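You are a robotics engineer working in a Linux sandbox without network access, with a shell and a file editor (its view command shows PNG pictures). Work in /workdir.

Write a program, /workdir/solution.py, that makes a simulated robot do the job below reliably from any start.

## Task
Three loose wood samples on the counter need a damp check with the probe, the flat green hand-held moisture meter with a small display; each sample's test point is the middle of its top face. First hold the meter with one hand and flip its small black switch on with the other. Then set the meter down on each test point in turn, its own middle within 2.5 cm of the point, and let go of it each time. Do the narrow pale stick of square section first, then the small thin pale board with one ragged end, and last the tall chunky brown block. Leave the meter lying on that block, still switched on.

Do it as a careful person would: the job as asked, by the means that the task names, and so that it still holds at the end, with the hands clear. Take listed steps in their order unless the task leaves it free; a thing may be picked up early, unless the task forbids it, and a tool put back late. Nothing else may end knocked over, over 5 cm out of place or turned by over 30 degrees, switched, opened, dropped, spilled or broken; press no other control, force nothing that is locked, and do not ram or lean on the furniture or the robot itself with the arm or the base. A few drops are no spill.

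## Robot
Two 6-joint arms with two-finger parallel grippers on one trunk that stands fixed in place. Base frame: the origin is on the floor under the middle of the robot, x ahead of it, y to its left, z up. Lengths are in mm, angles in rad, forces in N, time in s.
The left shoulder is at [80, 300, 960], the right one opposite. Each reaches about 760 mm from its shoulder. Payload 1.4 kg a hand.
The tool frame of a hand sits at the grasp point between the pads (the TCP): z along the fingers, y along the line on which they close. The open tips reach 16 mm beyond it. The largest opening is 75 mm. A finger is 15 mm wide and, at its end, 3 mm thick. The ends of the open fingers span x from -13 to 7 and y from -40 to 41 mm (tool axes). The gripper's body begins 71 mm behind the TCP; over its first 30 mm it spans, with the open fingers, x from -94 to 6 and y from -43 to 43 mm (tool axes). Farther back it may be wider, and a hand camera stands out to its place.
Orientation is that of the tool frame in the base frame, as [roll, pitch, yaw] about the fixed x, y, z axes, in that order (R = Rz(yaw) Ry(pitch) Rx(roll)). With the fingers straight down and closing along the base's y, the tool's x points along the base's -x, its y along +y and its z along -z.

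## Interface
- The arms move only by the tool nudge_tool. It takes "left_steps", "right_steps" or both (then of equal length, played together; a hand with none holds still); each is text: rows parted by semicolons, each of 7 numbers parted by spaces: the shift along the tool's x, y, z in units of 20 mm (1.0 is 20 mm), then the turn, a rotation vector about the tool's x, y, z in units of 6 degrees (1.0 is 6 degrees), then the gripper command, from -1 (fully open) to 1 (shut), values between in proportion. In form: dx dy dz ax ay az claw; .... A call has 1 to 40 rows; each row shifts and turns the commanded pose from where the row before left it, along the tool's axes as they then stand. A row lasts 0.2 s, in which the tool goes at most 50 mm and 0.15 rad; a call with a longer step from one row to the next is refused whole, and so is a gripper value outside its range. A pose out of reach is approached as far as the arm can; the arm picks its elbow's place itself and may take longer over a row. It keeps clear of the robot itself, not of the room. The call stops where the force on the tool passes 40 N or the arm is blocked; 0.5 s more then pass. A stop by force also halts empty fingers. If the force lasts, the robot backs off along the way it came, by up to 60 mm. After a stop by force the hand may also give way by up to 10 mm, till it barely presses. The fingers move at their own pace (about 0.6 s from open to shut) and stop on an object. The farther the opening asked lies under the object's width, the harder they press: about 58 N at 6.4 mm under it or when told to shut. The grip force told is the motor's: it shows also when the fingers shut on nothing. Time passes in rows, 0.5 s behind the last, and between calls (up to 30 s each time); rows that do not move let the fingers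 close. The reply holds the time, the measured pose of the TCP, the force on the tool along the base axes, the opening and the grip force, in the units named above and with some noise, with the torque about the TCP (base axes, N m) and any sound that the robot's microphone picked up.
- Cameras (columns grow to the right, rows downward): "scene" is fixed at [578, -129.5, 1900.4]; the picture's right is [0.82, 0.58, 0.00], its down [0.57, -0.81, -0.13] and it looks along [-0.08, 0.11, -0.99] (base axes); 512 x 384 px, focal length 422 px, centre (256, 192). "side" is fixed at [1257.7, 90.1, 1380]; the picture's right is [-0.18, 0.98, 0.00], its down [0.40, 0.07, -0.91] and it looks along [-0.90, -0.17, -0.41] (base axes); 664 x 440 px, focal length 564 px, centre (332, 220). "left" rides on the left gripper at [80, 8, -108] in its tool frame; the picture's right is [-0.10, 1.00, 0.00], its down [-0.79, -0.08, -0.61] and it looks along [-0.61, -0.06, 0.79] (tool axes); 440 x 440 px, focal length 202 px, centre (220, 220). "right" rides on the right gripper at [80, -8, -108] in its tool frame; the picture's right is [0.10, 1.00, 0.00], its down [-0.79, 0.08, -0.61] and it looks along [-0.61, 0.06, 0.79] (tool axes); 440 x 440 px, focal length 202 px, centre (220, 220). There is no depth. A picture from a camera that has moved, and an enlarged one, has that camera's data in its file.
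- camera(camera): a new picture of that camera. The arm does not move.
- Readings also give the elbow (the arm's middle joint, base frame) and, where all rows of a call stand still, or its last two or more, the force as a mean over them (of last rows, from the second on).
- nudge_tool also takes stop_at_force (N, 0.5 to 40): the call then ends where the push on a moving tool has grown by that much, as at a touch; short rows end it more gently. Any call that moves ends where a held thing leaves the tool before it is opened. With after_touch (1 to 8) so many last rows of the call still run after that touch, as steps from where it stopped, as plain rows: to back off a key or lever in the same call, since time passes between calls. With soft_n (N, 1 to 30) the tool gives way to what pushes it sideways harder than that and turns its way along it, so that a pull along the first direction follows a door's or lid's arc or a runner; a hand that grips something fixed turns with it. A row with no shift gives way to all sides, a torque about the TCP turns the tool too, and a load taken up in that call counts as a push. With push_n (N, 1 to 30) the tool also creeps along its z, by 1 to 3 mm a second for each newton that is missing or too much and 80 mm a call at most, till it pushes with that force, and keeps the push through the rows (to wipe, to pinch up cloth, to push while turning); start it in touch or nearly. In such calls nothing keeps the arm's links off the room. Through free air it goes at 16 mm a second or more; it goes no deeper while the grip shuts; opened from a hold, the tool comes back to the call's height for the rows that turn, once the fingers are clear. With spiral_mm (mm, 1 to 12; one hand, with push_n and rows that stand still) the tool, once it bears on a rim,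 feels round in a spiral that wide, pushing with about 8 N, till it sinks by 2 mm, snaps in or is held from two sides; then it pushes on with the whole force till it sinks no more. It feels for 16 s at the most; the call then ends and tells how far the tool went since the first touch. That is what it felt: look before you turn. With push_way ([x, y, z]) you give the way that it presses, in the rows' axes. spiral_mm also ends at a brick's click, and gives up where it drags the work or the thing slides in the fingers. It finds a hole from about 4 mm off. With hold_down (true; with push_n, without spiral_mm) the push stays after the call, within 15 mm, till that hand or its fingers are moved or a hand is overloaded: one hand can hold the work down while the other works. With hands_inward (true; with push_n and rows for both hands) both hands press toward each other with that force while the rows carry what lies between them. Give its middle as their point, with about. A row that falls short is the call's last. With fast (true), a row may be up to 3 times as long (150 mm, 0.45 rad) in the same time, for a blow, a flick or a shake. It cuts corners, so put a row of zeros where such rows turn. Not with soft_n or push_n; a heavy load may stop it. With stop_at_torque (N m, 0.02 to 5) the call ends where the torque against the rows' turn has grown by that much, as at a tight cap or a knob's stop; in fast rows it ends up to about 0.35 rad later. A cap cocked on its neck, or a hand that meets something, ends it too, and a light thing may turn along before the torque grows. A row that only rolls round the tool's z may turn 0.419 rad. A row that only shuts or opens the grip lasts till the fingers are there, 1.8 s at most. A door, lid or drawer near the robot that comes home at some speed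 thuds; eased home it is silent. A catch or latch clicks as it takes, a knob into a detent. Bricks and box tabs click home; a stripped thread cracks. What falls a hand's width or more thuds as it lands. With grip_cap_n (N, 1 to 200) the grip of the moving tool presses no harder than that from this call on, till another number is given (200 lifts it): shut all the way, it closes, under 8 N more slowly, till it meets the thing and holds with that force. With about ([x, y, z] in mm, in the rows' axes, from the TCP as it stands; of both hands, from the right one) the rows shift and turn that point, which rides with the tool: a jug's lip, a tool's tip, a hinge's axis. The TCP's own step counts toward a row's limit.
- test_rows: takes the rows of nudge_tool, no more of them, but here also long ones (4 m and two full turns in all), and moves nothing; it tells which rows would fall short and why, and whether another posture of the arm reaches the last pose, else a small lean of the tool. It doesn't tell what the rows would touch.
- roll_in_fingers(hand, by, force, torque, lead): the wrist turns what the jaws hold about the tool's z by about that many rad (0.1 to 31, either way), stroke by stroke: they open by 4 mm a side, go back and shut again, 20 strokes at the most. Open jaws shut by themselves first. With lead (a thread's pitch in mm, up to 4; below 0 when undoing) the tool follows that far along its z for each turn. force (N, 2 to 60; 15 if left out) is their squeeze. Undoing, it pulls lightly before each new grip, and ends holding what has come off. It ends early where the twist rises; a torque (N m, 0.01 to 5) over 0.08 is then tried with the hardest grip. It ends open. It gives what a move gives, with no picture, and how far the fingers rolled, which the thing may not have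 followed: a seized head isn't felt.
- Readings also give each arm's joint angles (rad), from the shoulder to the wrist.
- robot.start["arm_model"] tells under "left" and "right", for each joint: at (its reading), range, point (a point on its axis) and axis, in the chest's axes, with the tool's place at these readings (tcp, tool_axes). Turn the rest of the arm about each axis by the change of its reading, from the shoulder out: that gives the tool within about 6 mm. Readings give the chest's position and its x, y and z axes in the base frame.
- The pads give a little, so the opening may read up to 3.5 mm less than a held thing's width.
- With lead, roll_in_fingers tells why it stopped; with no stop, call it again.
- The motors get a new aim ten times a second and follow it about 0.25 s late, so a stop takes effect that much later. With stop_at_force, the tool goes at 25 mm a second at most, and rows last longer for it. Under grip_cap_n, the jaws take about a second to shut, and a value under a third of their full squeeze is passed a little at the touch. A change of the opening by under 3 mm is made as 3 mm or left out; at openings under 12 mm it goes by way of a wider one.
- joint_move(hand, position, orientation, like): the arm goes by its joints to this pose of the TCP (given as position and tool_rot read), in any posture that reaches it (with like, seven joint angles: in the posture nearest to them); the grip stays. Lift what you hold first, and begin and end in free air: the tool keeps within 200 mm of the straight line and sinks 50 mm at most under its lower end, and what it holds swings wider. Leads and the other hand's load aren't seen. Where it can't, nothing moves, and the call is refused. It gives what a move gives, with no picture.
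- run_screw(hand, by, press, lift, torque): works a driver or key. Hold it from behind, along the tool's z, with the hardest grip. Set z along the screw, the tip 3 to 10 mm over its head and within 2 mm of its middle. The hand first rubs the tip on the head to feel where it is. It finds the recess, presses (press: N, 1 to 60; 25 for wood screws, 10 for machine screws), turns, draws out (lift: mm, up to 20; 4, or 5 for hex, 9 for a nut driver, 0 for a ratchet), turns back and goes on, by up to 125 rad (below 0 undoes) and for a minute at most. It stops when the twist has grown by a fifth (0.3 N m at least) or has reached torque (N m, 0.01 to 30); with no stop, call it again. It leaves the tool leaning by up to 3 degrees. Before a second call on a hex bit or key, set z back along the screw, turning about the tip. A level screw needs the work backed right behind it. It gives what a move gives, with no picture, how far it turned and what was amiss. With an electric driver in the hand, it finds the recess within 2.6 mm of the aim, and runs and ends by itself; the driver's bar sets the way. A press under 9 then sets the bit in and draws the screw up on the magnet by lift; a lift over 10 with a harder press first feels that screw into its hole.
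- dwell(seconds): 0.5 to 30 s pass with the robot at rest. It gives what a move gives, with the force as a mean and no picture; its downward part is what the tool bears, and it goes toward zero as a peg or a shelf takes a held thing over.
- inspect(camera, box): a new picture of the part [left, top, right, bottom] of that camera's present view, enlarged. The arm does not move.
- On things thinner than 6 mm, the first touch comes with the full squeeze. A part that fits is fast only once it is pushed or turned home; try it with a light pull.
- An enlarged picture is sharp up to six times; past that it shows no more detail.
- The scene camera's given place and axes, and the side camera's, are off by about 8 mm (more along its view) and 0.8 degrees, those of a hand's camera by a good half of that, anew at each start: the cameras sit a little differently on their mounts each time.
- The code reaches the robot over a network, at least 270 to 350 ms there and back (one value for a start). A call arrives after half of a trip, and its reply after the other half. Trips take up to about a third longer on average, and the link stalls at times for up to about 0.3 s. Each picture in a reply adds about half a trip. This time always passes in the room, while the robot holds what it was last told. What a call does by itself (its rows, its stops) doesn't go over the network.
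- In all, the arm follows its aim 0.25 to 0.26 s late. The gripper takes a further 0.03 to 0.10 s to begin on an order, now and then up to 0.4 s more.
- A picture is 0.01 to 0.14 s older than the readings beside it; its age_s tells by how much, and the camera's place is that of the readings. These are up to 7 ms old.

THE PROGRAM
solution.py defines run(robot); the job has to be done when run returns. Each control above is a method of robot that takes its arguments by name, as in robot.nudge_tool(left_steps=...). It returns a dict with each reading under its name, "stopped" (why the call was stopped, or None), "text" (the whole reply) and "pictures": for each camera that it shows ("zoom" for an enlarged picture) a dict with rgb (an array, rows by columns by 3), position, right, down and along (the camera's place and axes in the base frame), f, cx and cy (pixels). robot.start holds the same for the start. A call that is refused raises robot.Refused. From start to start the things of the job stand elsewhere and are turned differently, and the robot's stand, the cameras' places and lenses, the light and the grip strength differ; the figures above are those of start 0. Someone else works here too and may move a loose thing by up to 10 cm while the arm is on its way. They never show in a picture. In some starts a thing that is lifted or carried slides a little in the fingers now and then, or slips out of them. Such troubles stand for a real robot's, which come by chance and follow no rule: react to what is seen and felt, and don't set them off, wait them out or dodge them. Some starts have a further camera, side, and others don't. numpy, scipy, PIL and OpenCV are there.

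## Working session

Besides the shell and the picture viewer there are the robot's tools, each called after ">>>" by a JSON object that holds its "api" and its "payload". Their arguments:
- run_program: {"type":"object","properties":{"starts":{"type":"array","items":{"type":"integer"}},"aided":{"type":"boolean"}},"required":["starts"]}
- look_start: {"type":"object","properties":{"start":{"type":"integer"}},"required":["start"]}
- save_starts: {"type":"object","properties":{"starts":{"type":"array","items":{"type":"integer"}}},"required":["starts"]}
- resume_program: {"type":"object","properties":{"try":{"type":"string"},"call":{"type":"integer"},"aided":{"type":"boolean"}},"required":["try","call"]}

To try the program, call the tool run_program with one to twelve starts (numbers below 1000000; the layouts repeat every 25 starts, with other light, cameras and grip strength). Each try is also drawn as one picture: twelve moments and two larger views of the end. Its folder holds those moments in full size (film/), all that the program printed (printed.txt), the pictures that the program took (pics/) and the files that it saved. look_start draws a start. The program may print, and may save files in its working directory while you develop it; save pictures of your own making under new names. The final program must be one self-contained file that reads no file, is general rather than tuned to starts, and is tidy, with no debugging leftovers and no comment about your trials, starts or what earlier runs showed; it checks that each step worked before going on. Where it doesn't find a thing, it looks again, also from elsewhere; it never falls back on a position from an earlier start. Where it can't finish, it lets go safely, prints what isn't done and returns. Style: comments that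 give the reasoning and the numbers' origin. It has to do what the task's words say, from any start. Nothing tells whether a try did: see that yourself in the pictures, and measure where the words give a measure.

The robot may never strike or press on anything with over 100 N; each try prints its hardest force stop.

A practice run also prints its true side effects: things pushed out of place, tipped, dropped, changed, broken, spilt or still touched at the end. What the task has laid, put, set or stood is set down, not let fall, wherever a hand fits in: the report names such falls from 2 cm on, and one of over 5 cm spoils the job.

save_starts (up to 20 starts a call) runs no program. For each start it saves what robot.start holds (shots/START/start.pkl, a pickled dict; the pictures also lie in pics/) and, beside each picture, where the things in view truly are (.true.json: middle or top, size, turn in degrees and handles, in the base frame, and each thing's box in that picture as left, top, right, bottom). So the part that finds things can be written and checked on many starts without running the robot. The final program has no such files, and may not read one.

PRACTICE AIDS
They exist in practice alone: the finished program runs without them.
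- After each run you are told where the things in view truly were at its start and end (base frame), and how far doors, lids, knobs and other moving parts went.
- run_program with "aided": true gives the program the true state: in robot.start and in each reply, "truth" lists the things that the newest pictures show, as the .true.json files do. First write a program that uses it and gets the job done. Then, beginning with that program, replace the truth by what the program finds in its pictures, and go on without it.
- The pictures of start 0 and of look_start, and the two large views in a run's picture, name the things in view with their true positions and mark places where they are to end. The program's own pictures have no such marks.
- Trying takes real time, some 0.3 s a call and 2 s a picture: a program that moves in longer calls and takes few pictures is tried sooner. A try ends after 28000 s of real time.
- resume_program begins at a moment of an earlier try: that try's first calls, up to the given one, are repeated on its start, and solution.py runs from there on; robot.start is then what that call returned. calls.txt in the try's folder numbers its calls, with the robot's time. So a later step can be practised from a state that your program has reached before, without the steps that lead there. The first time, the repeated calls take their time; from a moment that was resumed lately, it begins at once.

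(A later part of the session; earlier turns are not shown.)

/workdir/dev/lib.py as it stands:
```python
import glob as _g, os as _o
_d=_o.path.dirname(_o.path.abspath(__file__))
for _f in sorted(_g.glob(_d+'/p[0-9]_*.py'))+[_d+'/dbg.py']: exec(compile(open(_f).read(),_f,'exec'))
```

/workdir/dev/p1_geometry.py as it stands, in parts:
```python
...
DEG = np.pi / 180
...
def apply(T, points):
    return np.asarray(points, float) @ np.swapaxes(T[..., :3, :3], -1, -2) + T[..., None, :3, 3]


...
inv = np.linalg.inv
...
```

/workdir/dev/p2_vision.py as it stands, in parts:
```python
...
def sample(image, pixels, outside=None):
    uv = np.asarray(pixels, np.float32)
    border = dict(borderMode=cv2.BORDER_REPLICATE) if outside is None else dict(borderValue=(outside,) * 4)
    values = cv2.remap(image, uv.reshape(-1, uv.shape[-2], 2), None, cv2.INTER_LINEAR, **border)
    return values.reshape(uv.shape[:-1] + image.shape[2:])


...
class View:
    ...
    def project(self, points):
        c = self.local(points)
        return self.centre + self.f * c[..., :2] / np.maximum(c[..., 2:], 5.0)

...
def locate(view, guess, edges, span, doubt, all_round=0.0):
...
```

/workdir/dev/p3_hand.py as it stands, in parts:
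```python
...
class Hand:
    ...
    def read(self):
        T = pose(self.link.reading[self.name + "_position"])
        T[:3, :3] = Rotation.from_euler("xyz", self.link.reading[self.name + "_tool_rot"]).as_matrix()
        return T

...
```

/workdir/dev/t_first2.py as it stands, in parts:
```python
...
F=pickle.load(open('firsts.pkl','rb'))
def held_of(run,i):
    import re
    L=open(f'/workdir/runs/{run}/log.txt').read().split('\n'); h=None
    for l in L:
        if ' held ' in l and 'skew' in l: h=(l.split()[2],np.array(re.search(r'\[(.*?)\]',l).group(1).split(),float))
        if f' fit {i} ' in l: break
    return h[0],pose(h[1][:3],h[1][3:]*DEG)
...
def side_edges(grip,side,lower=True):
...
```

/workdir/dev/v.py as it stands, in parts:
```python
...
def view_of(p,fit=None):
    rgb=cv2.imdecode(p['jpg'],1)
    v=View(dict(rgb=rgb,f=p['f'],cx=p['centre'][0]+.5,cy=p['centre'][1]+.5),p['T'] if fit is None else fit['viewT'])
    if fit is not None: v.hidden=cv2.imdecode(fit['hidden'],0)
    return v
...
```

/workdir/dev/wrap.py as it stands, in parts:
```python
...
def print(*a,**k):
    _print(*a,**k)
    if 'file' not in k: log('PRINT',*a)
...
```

View /workdir/dev/t.png

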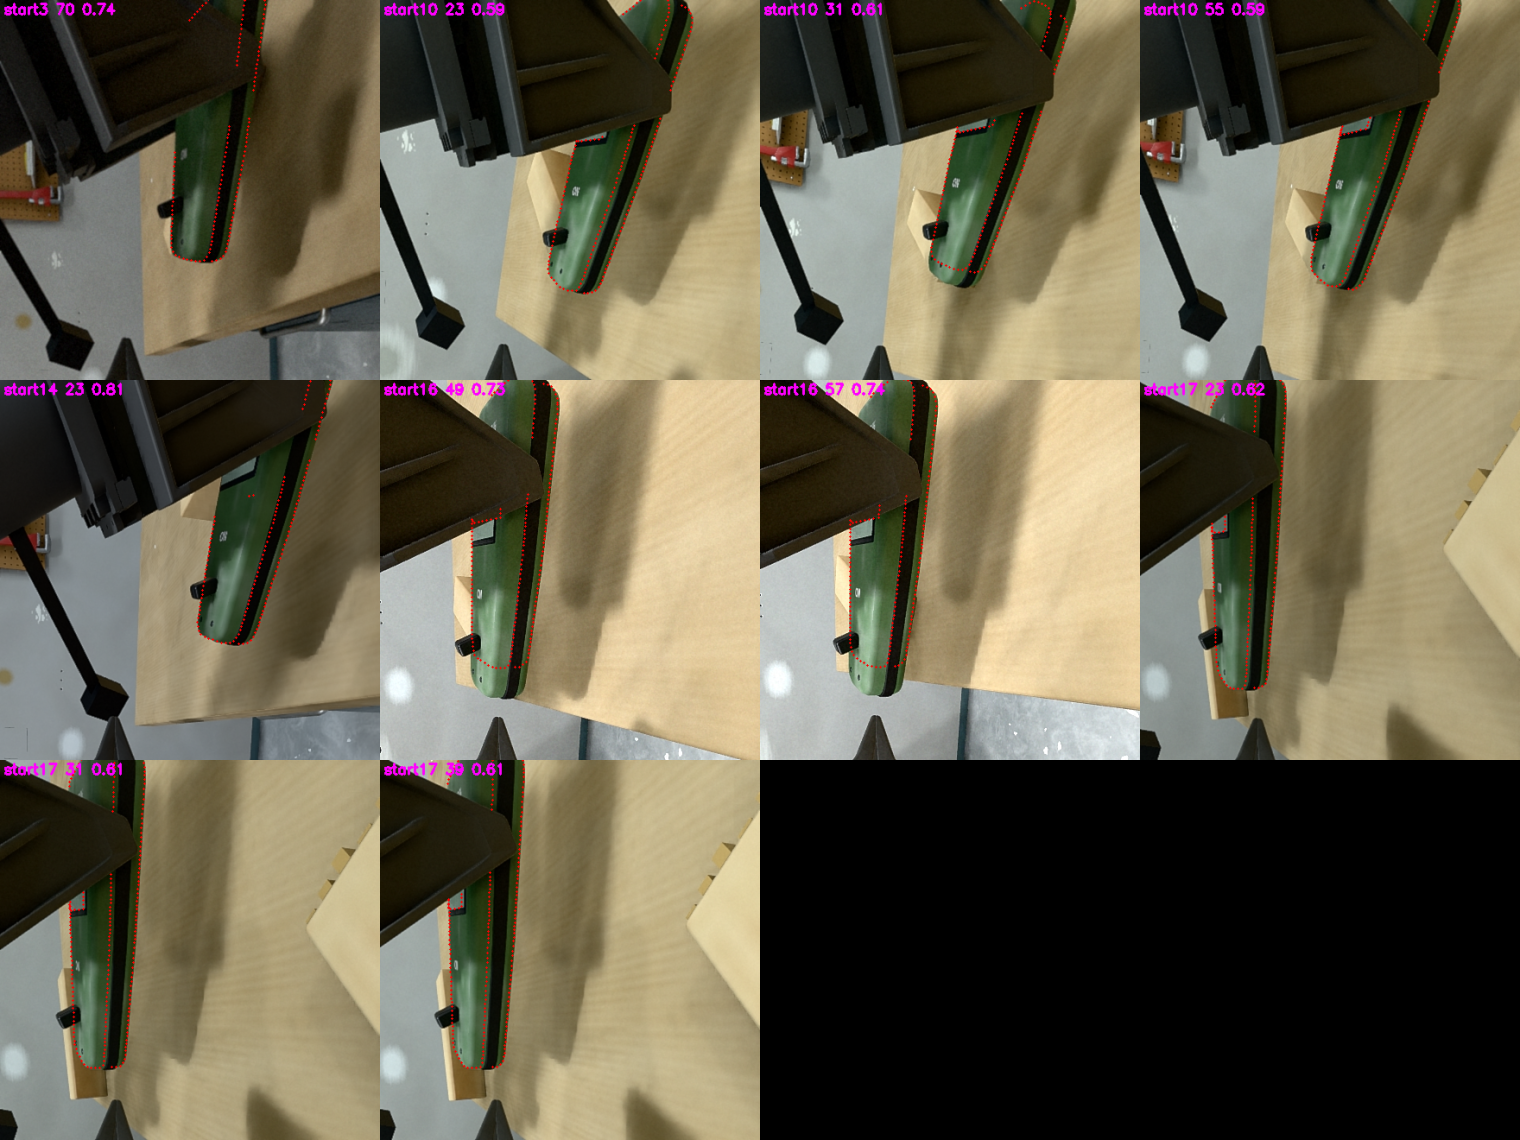

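```bash
cd /workdir/dev; for k in grp gr g; do (OMP_NUM_THREADS=1 python3 t_first2.py $k > o_$k.txt; [ $k = grp ] && cp t.png t2.png) ; done; paste <(cut -c1-85 o_grp.txt) <(cut -c1-85 o_gr.txt | sed 's/.*->//') <(cut -c1-85 o_g.txt | sed 's/.*->//') | sed 's/  */ /g; s/[0-9.]*s \[[^\t]*//g'
```

```text
014_start1 23 0.77 -> 0.84 [ 1.5 2.4 -7.4 1. 2.9 -0.1] 	 0.83 [ 1.5 2.5 -7.4 1.1 2.8 -0.4] 	 0.81 [ 1.6 1.6 -7.1 0.8 3. 0.2] 
014_start13 126 0.75 -> 0.82 [ -2.3 -0.8 -11.1 0.6 2.3 1.5] 	 0.82 [ -2.3 -0.8 -11.1 0.6 2.3 1.5] 	 0.82 [ -2.3 -0.8 -11.1 0.6 2.3 1.5] 
014_start3 70 0.51 -> 0.83 [19.2 0.7 -7.9 -1.1 -3.9 -0. ] 	 0.83 [19.2 0.7 -7.9 -1.1 -3.9 -0. ] 	 0.83 [19.2 0.7 -7.9 -1.1 -3.9 -0. ] 
014_start4 54 0.69 -> 0.77 [-13.5 7.7 20.4 6.9 0. -1.1] 	 0.76 [-12.9 5.6 20.7 6.1 1. 0.9] 	 0.76 [-12.9 5.6 20.7 6.1 1. 0.9] 
014_start5 23 0.84 -> 0.85 [-6.6 4.4 19.4 3.3 -2.7 0.9] 	 0.85 [-6.6 4.4 19.4 3.3 -2.7 0.9] 	 0.85 [-6.6 4.4 19.4 3.3 -2.7 0.9] 
014_start5 118 0.75 -> 0.85 [-3. 0.3 -6.4 -1.8 0.9 -0.5] 	 0.85 [-3. 0.3 -6.4 -1.8 0.9 -0.5] 	 0.84 [-3.1 -0.4 -6.2 -2. 0.8 -0.8] 
014_start5 161 0.84 -> 0.86 [ 1.9 -2.3 -1.6 0.1 -0.8 -0.4] 	 0.86 [ 2. -2.5 -1.6 -0. -0.5 0.3] 	 0.86 [ 2. -2.5 -1.6 -0. -0.5 0.3] 
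014_start7 38 0.71 -> 0.84 [ -2.5 -2.3 -12. 0.1 5.8 0.6] 	 0.84 [ -2.6 -1.7 -12.3 0.3 5.4 -0. ] 	 0.84 [ -2.6 -1.7 -12.3 0.3 5.4 -0. ] 
014_start8 23 0.69 -> 0.79 [-8.8 0.4 3.5 3. 4.6 -0.5] 	 0.79 [-8.8 0.4 3.5 3. 4.6 -0.5] 	 0.79 [-8.8 0.4 3.5 3. 4.6 -0.5] 
014_start9 23 0.87 -> 0.87 [ 0.2 11.1 -0.9 1.3 -0.7 1.2] 	 0.87 [ 0.2 11.1 -0.9 1.3 -0.7 1.2] 	 0.87 [ 0.2 11.1 -0.9 1.3 -0.7 1.2] 
015_start1 56 0.78 -> 0.84 [ 2.4 1.6 -6.8 0.5 2.2 0.3] 	 0.84 [ 2.4 1.6 -6.8 0.5 2.2 0.3] 	 0.84 [ 2.4 1.6 -6.8 0.5 2.2 0.3] 
015_start10 23 0.42 -> 0.72 [ -0.3 -3.1 -19.3 2. 6. -1.8] 	 0.72 [ -0.3 -3.1 -19.3 2. 6. -1.8] 	 0.72 [ -0.3 -3.1 -19.3 2. 6. -1.8] 
015_start10 31 0.45 -> 0.78 [ 2.4 -2.8 -21.7 12.8 8.5 2. ] 	 0.77 [ 3. -0.3 -20.5 2.1 6.3 -0.5] 	 0.76 [ 3. -0.7 -20.4 1.9 6.2 -0.7] 
015_start10 55 0.44 -> 0.76 [ 1. -3.9 -23.5 12. 8.8 1.9] 	 0.74 [ 1.4 -6.1 -22.5 11.4 7.2 -0.3] 	 0.66 [ -1.5 -25.3 -14.1 5.4 7.2 -0.2] 
015_start11 56 0.82 -> 0.83 [-4.3 3.9 17.3 4. -0.7 2.2] 	 0.83 [-4.3 3.9 17.3 4. -0.7 2.2] 	 0.82 [-4.3 4.2 17.2 4.1 -0.8 2.1] 
015_start12 23 0.71 -> 0.84 [ 8.2 4. -23.8 -2.2 1.4 0.9] 	 0.83 [ 8.1 4.5 -24.1 -2.1 1.7 1.4] 	 0.83 [ 8.1 4.5 -24.1 -2.1 1.7 1.4] 
015_start13 49 0.69 -> 0.75 [-3.1 -0.9 -9.3 1.1 2.7 1.7] 	 0.75 [-3.1 -0.4 -9.5 1.2 2.4 1.3] 	 0.75 [-3.1 -0.4 -9.5 1.2 2.4 1.3] 
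015_start14 23 0.54 -> 0.84 [ 13.5 5.6 -38.3 -4.4 -0.5 0.2] 	 0.84 [ 13.5 5.6 -38.3 -4.4 -0.5 0.2] 	 0.84 [ 13.5 5.6 -38.3 -4.4 -0.5 0.2] 
015_start14 30 0.69 -> 0.83 [ -1.8 20.7 -13.6 -3.5 -0.9 -1.3] 	 0.79 [ -1.1 20.7 -13.6 -3.6 -0.1 0.5] 	 0.79 [ -1.1 20.7 -13.6 -3.6 -0.1 0.5] 
015_start15 23 0.79 -> 0.86 [ 5.2 -0.3 -4.2 -0.1 -1.6 1.4] 	 0.86 [ 5.2 -0.3 -4.2 -0.1 -1.6 1.4] 	 0.84 [ 5.1 0.2 -4.3 0.1 -1.6 1.2] 
015_start16 49 0.42 -> 0.84 [-18.2 1.2 31.7 6.4 -1.2 0.6] 	 0.84 [-18.2 1.2 31.7 6.4 -1.2 0.6] 	 0.84 [-18.2 1.2 31.7 6.4 -1.2 0.6] 
015_start16 57 0.45 -> 0.82 [-19. 1.7 32.3 6.3 -1.3 1.3] 	 0.82 [-19. 1.9 32.3 6.4 -1.3 1.3] 	 0.82 [-19. 1.6 32.3 6.2 -1.3 1.4] 
015_start16 65 0.71 -> 0.82 [-19.3 1.1 32.1 6. -1.2 1.2] 	 0.82 [-19.3 1.1 32.1 6. -1.2 1.2] 	 0.82 [-19.3 1.1 32.1 6. -1.2 1.2] 
015_start17 23 0.47 -> 0.79 [-16.1 5.7 42.5 6.3 -3.7 -0.8] 	 0.73 [-14.6 7.3 42.3 6.5 -3. 1.7] 	 0.73 [-14.6 7.3 42.3 6.5 -3. 1.7] 
015_start17 31 0.48 -> 0.80 [-15.9 6.6 42. 6.2 -3.6 -0.7] 	 0.80 [-15.9 6.6 42. 6.2 -3.6 -0.7] 	 0.76 [-14.6 7.4 41.9 6.2 -3.1 1.2] 
015_start17 39 0.45 -> 0.76 [-16.1 5.5 43. 6.4 -3.5 -0.8] 	 0.76 [-16.1 5.5 43. 6.4 -3.5 -0.8] 	 0.74 [-14.8 6.3 42.9 6.4 -3. 0.9] 
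015_start5 23 0.83 -> 0.88 [-7.3 4.8 19.2 3.3 -2.6 1.8] 	 0.88 [-7.3 4.8 19.2 3.3 -2.6 1.8] 	 0.88 [-7.3 4.8 19.2 3.3 -2.6 1.8] 
```

View /workdir/dev/t2.png

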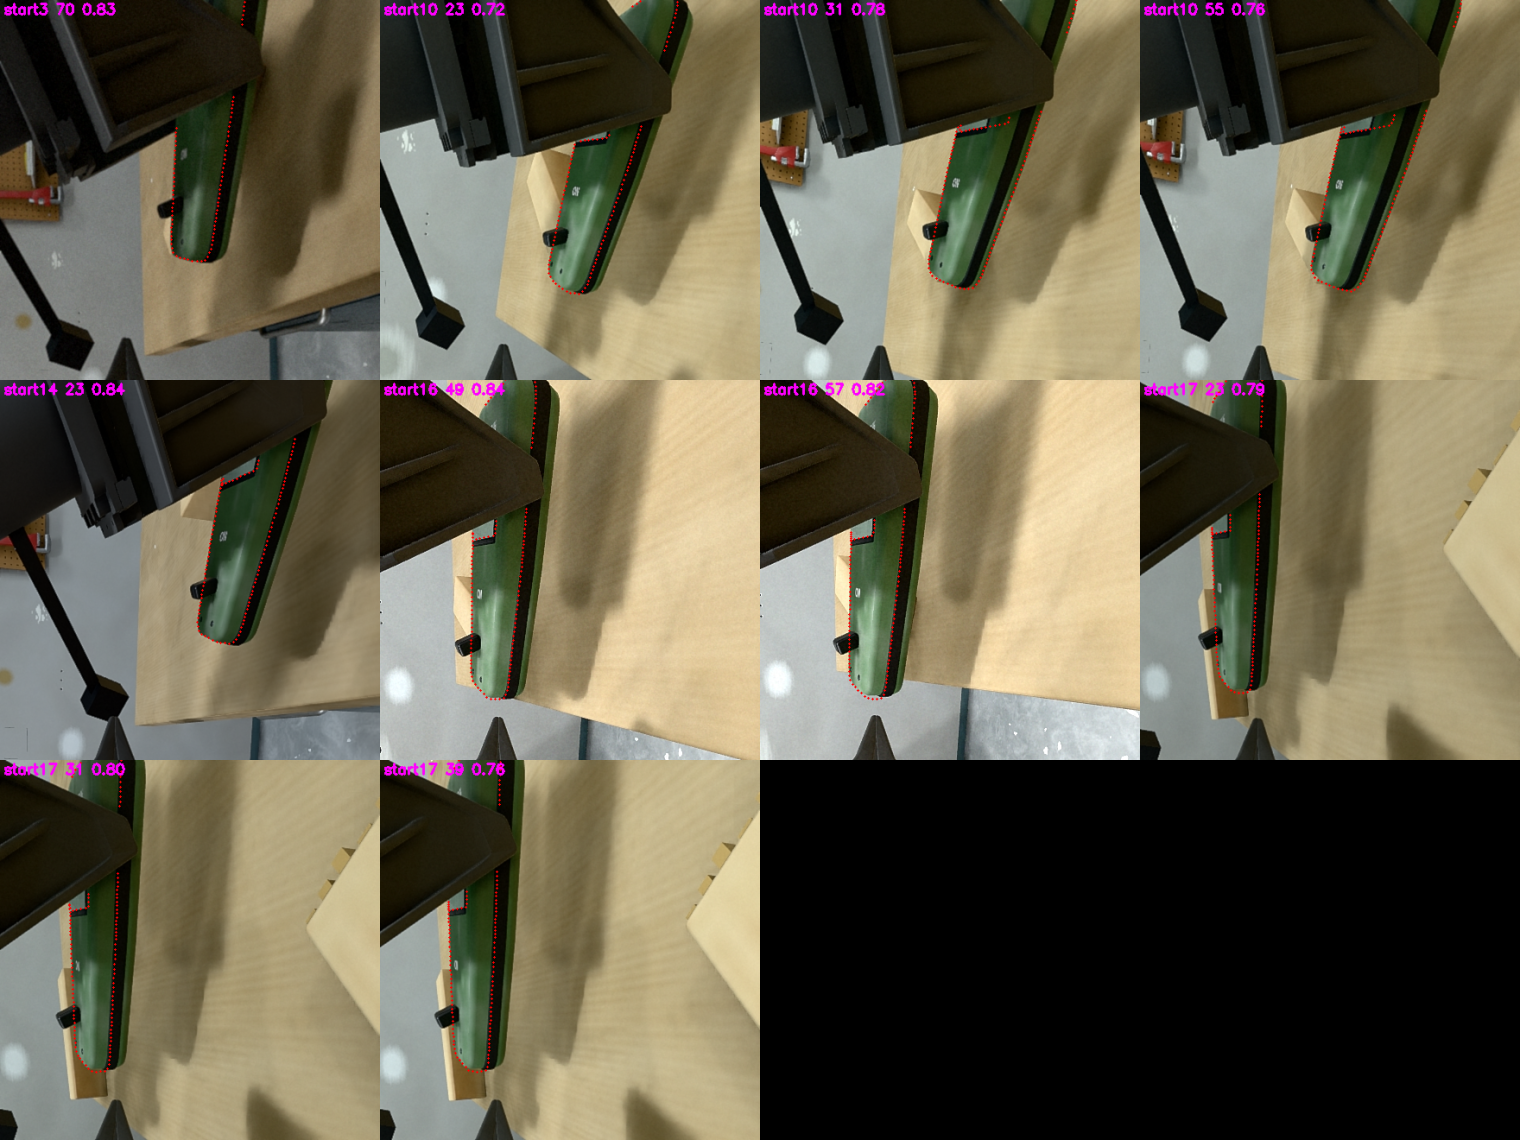

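```bash
cd /workdir/dev; cat > t_first3.py <<'E'
import sys; sys.argv=['x','g']
src=open('t_first2.py').read().split('ims=[]')[0]; exec(src)
print('z',np.arange(-4,20,1.))
for run,i,p in F[::2]:
    f=p['fits'][0]; v=view_of(p,f); name,grip=held_of(run,i); s=1 if name=='left' else -1
    v.hidden[:]=0; e=side_edges(grip,-s,False)
    T,a=locate(v,f['guess'],e,45,(20,20,20,.12,.12,.08))
    z,x=np.mgrid[-4:20:1.,-50:-25:2.]; y=-s*(21.3+4.7*(x+61)/55)
    px=v.project(apply(T,np.dstack([x,y,z]))); eye=apply(inv(T),[v.T[:3,3]])[0]
    print(run[4:].ljust(8),'el %2.0f'%(np.arctan2(eye[2]-10,abs(eye[1])-24)/DEG),' '.join('%3d'%(100*g) for g in sample(v.green,px).mean(1)))
E
OMP_NUM_THREADS=1 python3 t_first3.py
```

```text
z [-4. -3. -2. -1.  0.  1.  2.  3.  4.  5.  6.  7.  8.  9. 10. 11. 12. 13. 14. 15. 16. 17. 18. 19.]
start1   el 27 -15 -14 -15 -15 -14 -14 -14 -10  -2   7  10   9   2  -5  -6  -6  -5   0   7  11  12  13  13  14
start3   el 26 -13 -13 -13 -13 -13 -12 -12  -9  -1   8  12  13   8  -1  -4  -4  -3   0   7  13  15  16  16  16
start5   el 24 -15 -15 -14 -14 -14 -14 -14 -12  -5   4   9   9   4  -3  -5  -5  -4   0   7  11  12  13  13  13
start5   el 26 -14 -14 -14 -14 -14 -13 -13 -12  -7   3   8   8   2  -5  -6  -6  -5   0   8  11  12  12  13  13
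start8   el 26  -6  -6  -6  -6  -6  -6  -6  -4   2  13  17  17  13   0  -4  -3  -5  -4   8  18  20  20  21  21
start1   el 26 -15 -15 -15 -15 -15 -15 -14 -11  -4   5   9   8   0  -6  -7  -7  -6   0   7  11  12  12  13  13
start10  el 30  -8  -8  -8  -8  -8  -8  -9  -9  -6   1  12  17  17  15   7   5   6   7  10  16  18  20  20  20
start11  el 25 -11 -12 -11 -11 -11 -11 -11  -9  -1   9  13  13  11   1  -1  -2  -2   1  11  14  16  16  16  17
start13  el 29 -12 -12 -12 -12 -12 -12 -11 -11  -7   1  11  14  13   8   0  -1  -1   1   9  13  15  15  16  16
start14  el 23  -7  -7  -7  -7  -7  -7  -7  -6  -2   8  14  15  12   3  -3  -3  -3   0   9  15  17  18  18  18
start16  el 23 -10 -10 -11 -11 -10 -11 -11  -7   0   9  12  11   3  -6  -6  -6  -5   0   9  14  15  15  15  16
start16  el 22 -11 -11 -11 -11 -11 -12 -12 -10   0  10  13  13   8  -3  -5  -4  -3   0   9  14  16  16  16  17
start17  el 19  -7  -7  -7  -7  -7  -7  -7  -6  -2   7  13  15  14   8   3   3   3   5  11  17  19  20  20  20
start5   el 24 -14 -14 -14 -14 -14 -14 -14 -12  -6   4   9   9   4  -3  -5  -5  -4   0   8  11  12  13  13  13
```

```bash
cd /workdir/dev; sed -i 's/^LOWER=.*/LOWER=meter_ring(0,4.5)/' t_first2.py; for k in glrp glr gl; do (OMP_NUM_THREADS=1 python3 t_first2.py $k > o_$k.txt; [ $k = glr ] && cp t.png t2.png) ; done; paste <(cut -c1-85 o_glrp.txt) <(cut -c1-85 o_glr.txt | sed 's/.*->//') <(cut -c1-85 o_gl.txt | sed 's/.*->//') | sed 's/  */ /g; s/[0-9.]*s \[[^\t]*//g'
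```

```text
014_start1 23 0.77 -> 0.86 [ 1.6 2. -7.2 1. 2.9 -0.1] 	 0.86 [ 1.6 2. -7.2 1. 2.9 -0.1] 	 0.84 [ 1.7 1.1 -7. 0.7 3.2 0.5] 
014_start13 126 0.75 -> 0.83 [ -2.2 -0.1 -11.3 0.5 2.3 1.1] 	 0.83 [ -2.5 1.8 -11.9 1.2 1.6 0.1] 	 0.83 [ -2.5 1.8 -11.9 1.2 1.6 0.1] 
014_start3 70 0.51 -> 0.88 [19.5 -3.9 -6.2 -2. -3.7 -0.4] 	 0.88 [19.5 -3.9 -6.2 -2. -3.7 -0.4] 	 0.87 [19.4 -2.7 -6.7 -1.6 -3.8 -0.6] 
014_start4 54 0.69 -> 0.83 [-13.4 6.7 20.5 6.5 0.3 -0.8] 	 0.83 [-13.4 6.7 20.5 6.5 0.3 -0.8] 	 0.83 [-13.4 6.7 20.5 6.5 0.3 -0.8] 
014_start5 23 0.84 -> 0.90 [-6.4 6. 19. 3.8 -2.8 0.4] 	 0.90 [-6.4 5.5 19.1 3.6 -2.7 0.8] 	 0.90 [-6.4 5.5 19.1 3.6 -2.7 0.8] 
014_start5 118 0.75 -> 0.88 [-3. -0.2 -6.3 -1.8 0.8 -1.1] 	 0.88 [-3. -0.2 -6.3 -1.8 0.8 -1.1] 	 0.88 [-3.1 -0.7 -6.1 -2. 0.7 -1.2] 
014_start5 161 0.84 -> 0.90 [ 1.8 -2.1 -1.8 0.1 -1.1 -1.4] 	 0.90 [ 1.8 -1.8 -2. 0.1 -0.7 -0.7] 	 0.90 [ 1.8 -1.8 -2. 0.1 -0.7 -0.7] 
014_start7 38 0.71 -> 0.88 [ -2.6 -1. -12.5 0.5 5.2 -0.6] 	 0.88 [ -2.6 -1. -12.5 0.5 5.2 -0.6] 	 0.88 [ -2.6 -1.3 -12.4 0.4 5.3 -0.4] 
014_start8 23 0.69 -> 0.84 [-9.8 3.4 2.6 4. 4.4 -0.4] 	 0.82 [-9.6 2.3 3. 4. 3.6 -2.1] 	 0.82 [-9.1 0.5 3.4 3.3 4.3 -0.6] 
014_start9 23 0.87 -> 0.89 [ 0.2 11.1 -1. 1.4 -0.7 1.1] 	 0.89 [ 0.2 11.1 -1. 1.4 -0.7 1.1] 	 0.89 [ 0.2 10.9 -0.9 1.3 -0.7 1.2] 
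015_start1 56 0.78 -> 0.86 [ 2.3 1.9 -6.9 0.6 2.3 0.5] 	 0.86 [ 2.4 1.8 -6.9 0.5 2.2 0.2] 	 0.86 [ 2.4 1.8 -6.9 0.5 2.2 0.2] 
015_start10 23 0.42 -> 0.75 [ -0.5 0.7 -20.9 2.2 7.2 -0.7] 	 0.75 [ -0.5 0.6 -20.9 2.2 7. -0.9] 	 0.75 [ -0.5 0.6 -20.9 2.2 7. -0.9] 
015_start10 31 0.45 -> 0.81 [ 3. 0.4 -20.9 1.8 6.5 -0.9] 	 0.81 [ 3. 0.4 -20.9 1.8 6.5 -0.9] 	 0.80 [ 3. 0.1 -20.7 1.7 6.5 -1. ] 
015_start10 55 0.44 -> 0.77 [ 1.7 -1.2 -22.5 0.8 6.7 -1.1] 	 0.77 [ 1.7 -1.2 -22.5 0.8 6.7 -1.1] 	 0.77 [ 1.7 -1.2 -22.5 0.8 6.7 -1.1] 
015_start11 56 0.82 -> 0.87 [-4.5 5.3 17. 4.4 -1.1 1.5] 	 0.87 [-4.5 5.3 17. 4.4 -1.1 1.5] 	 0.87 [-4.5 5.3 17. 4.4 -1.1 1.5] 
015_start12 23 0.71 -> 0.87 [ 8.1 4.1 -23.9 -2.2 1.8 1.6] 	 0.87 [ 8.1 4. -23.9 -2.2 1.7 1.3] 	 0.86 [ 8.1 4.3 -24. -2.1 1.7 1.3] 
015_start13 49 0.69 -> 0.79 [ -3.2 2.1 -10.2 1.7 1.7 0.2] 	 0.79 [ -3.2 2.1 -10.2 1.7 1.7 0.2] 	 0.79 [ -3.2 2.1 -10.2 1.7 1.7 0.2] 
015_start14 23 0.54 -> 0.88 [ 13.6 4.8 -37.9 -4.4 -0.9 -0.4] 	 0.87 [ 13.5 5.2 -38.2 -4.4 -0.5 0.2] 	 0.87 [ 13.5 5.2 -38.2 -4.4 -0.5 0.2] 
015_start14 30 0.69 -> 0.86 [ -2.1 19.2 -13. -3.8 -0.7 -1.2] 	 0.86 [ -2.1 19.2 -13. -3.8 -0.7 -1.2] 	 0.86 [ -2.1 19.2 -13. -3.8 -0.7 -1.2] 
015_start15 23 0.79 -> 0.88 [ 5.3 -0.3 -4.2 -0.1 -1.5 1.4] 	 0.88 [ 5.3 -0.3 -4.2 -0.1 -1.5 1.4] 	 0.87 [ 5.2 0.4 -4.4 0.1 -1.6 1.1] 
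015_start16 49 0.42 -> 0.87 [-18.4 1. 31.7 6.5 -1.3 0.3] 	 0.84 [-18.8 -1.4 32.1 6. -1.1 0.8] 	 0.84 [-18.8 -1.6 32.1 5.9 -1.1 0.8] 
015_start16 57 0.45 -> 0.87 [-18.8 2.8 32.1 6.6 -1.4 1. ] 	 0.84 [-19.1 0.6 32.4 6.2 -1.3 1.2] 	 0.84 [-19.2 0.4 32.4 6.1 -1.2 1.3] 
015_start16 65 0.71 -> 0.85 [-19.1 3. 31.7 6.6 -1.4 0.7] 	 0.84 [-19.5 -0. 32.2 5.9 -1.2 1.2] 	 0.84 [-19.5 -0. 32.2 5.9 -1.2 1.2] 
015_start17 23 0.47 -> 0.84 [-16.1 5.4 42.5 6.4 -3.7 -1.6] 	 0.83 [-15. 6.8 42.3 6.6 -3.2 -0.2] 	 0.83 [-15. 6.8 42.3 6.6 -3.2 -0.2] 
015_start17 31 0.48 -> 0.85 [-16. 5.5 42.1 6.1 -3.5 -1.3] 	 0.85 [-16. 5.5 42.1 6.1 -3.5 -1.3] 	 0.82 [-14.7 6.1 42. 6.2 -3.1 -0.1] 
015_start17 39 0.45 -> 0.82 [-16.2 4.6 43.1 6.3 -3.4 -1.3] 	 0.81 [-14.7 5.8 43. 6.5 -3. 0. ] 	 0.81 [-15.2 5.3 43. 6.3 -3.1 -0.2] 
015_start5 23 0.83 -> 0.91 [-7.5 6. 19. 3.6 -3. 0.6] 	 0.90 [-7.3 6. 19. 3.6 -2.8 0.9] 	 0.90 [-7.3 5.7 19. 3.4 -2.7 1.2] 
```

```bash
cd /workdir/dev; grep -E "fit (12[0-6]) |Setback" ../runs/015_start14/log.txt | cut -c1-120; python3 - <<'E'
import glob,re
# low-agreement hold checks
for L in sorted(glob.glob('/workdir/runs/01[45]*/log.txt')):
    ag={}
    for l in open(L):
        w=l.split()
        if len(w)>5 and w[1]=='fit' and w[4]=='meter': ag.setdefault(w[2],[]).append(float(w[5]))
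        if len(w)>6 and w[1]=='ink' and w[3]!='scene' and len(ag[w[2]])>1: print(L[14:-8],w[2],ag[w[2]])
E
python3 v.py 015_start14 119-126 4 380
```

```text
 270.8 PRINT Setback: the hand's camera does not find the board
 299.4    fit 120 scene block 0.84 [ 0.  -0.1 -0.1  0.9 -0.1 -0.1] 
 299.4    fit 121 left meter 0.68 [-1.   1.3 -0.2  0.3  0.1  0.3] 
 299.4    fit 122 scene meter 0.00 [-0. -0.  0. -0.  0.  0.] 
 309.1    fit 123 left meter 0.05 [ 0.3  0.1  0.7  0.1  0.1 -0. ] 
 311.1    fit 123 left meter 0.11 [ 2.8  0.5  3.1  0.4  0.6 -0.1] 
 311.1    fit 123 left meter 0.43 [-9.3 -4.3 -5.8  1.5  3.8 -0.2] 
 311.1    fit 123 left meter 0.10 [-0.8  0.8 -2.7  0.2  0.8 -0.1] 
 311.1    fit 123 left meter 0.30 [-3.2 -4.  11.   1.7  0.  -0.2] 
 311.1    fit 123 left meter 0.35 [  4.   -0.3 -21.3   2.2   0.9   0.2] 
 311.1    fit 124 scene meter 0.00 [ 0.  0.  0.  0. -0.  0.] 
 311.1 PRINT Setback: the left hand cannot reach that far
 311.1    fit 126 scene board 0.00 [ 0.  0.  0.  0.  0. -0.] 
 377.3 PRINT Setback: the meter is not where it was
 405.7 PRINT Setback: the meter is not where it was
 434.2 PRINT Setback: the meter is not where it was
 463.1 PRINT Setback: the meter is not where it was
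 492.2 PRINT Setback: the right hand cannot reach that far
015_start1 23 [0.5, 0.54, 0.57, 0.46, 0.25, 0.13]
015_start1 24 [0.53, 0.65, 0.43, 0.33, 0.26, 0.12]
015_start1 31 [0.44, 0.67, 0.39, 0.44, 0.44, 0.12]
015_start1 50 [0.18, 0.86, 0.6, 0.43, 0.41, 0.27]
015_start1 161 [0.39, 0.62, 0.46, 0.14, 0.28, 0.37]
015_start13 82 [0.54, 0.86, 0.48, 0.51, 0.4, 0.4]
015_start14 95 [0.41, 0.43, 0.74, 0.53, 0.19, 0.18]
015_start14 123 [0.05, 0.11, 0.43, 0.1, 0.3, 0.35]
015_start14 132 [0.45, 0.46, 0.39, 0.78, 0.38, 0.13]
015_start14 271 [0.38, 0.73, 0.68, 0.71, 0.28, 0.28]
015_start14 279 [0.39, 0.81, 0.65, 0.74, 0.14, 0.31]
015_start5 63 [0.51, 0.51, 0.36, 0.35, 0.19, 0.13]
```

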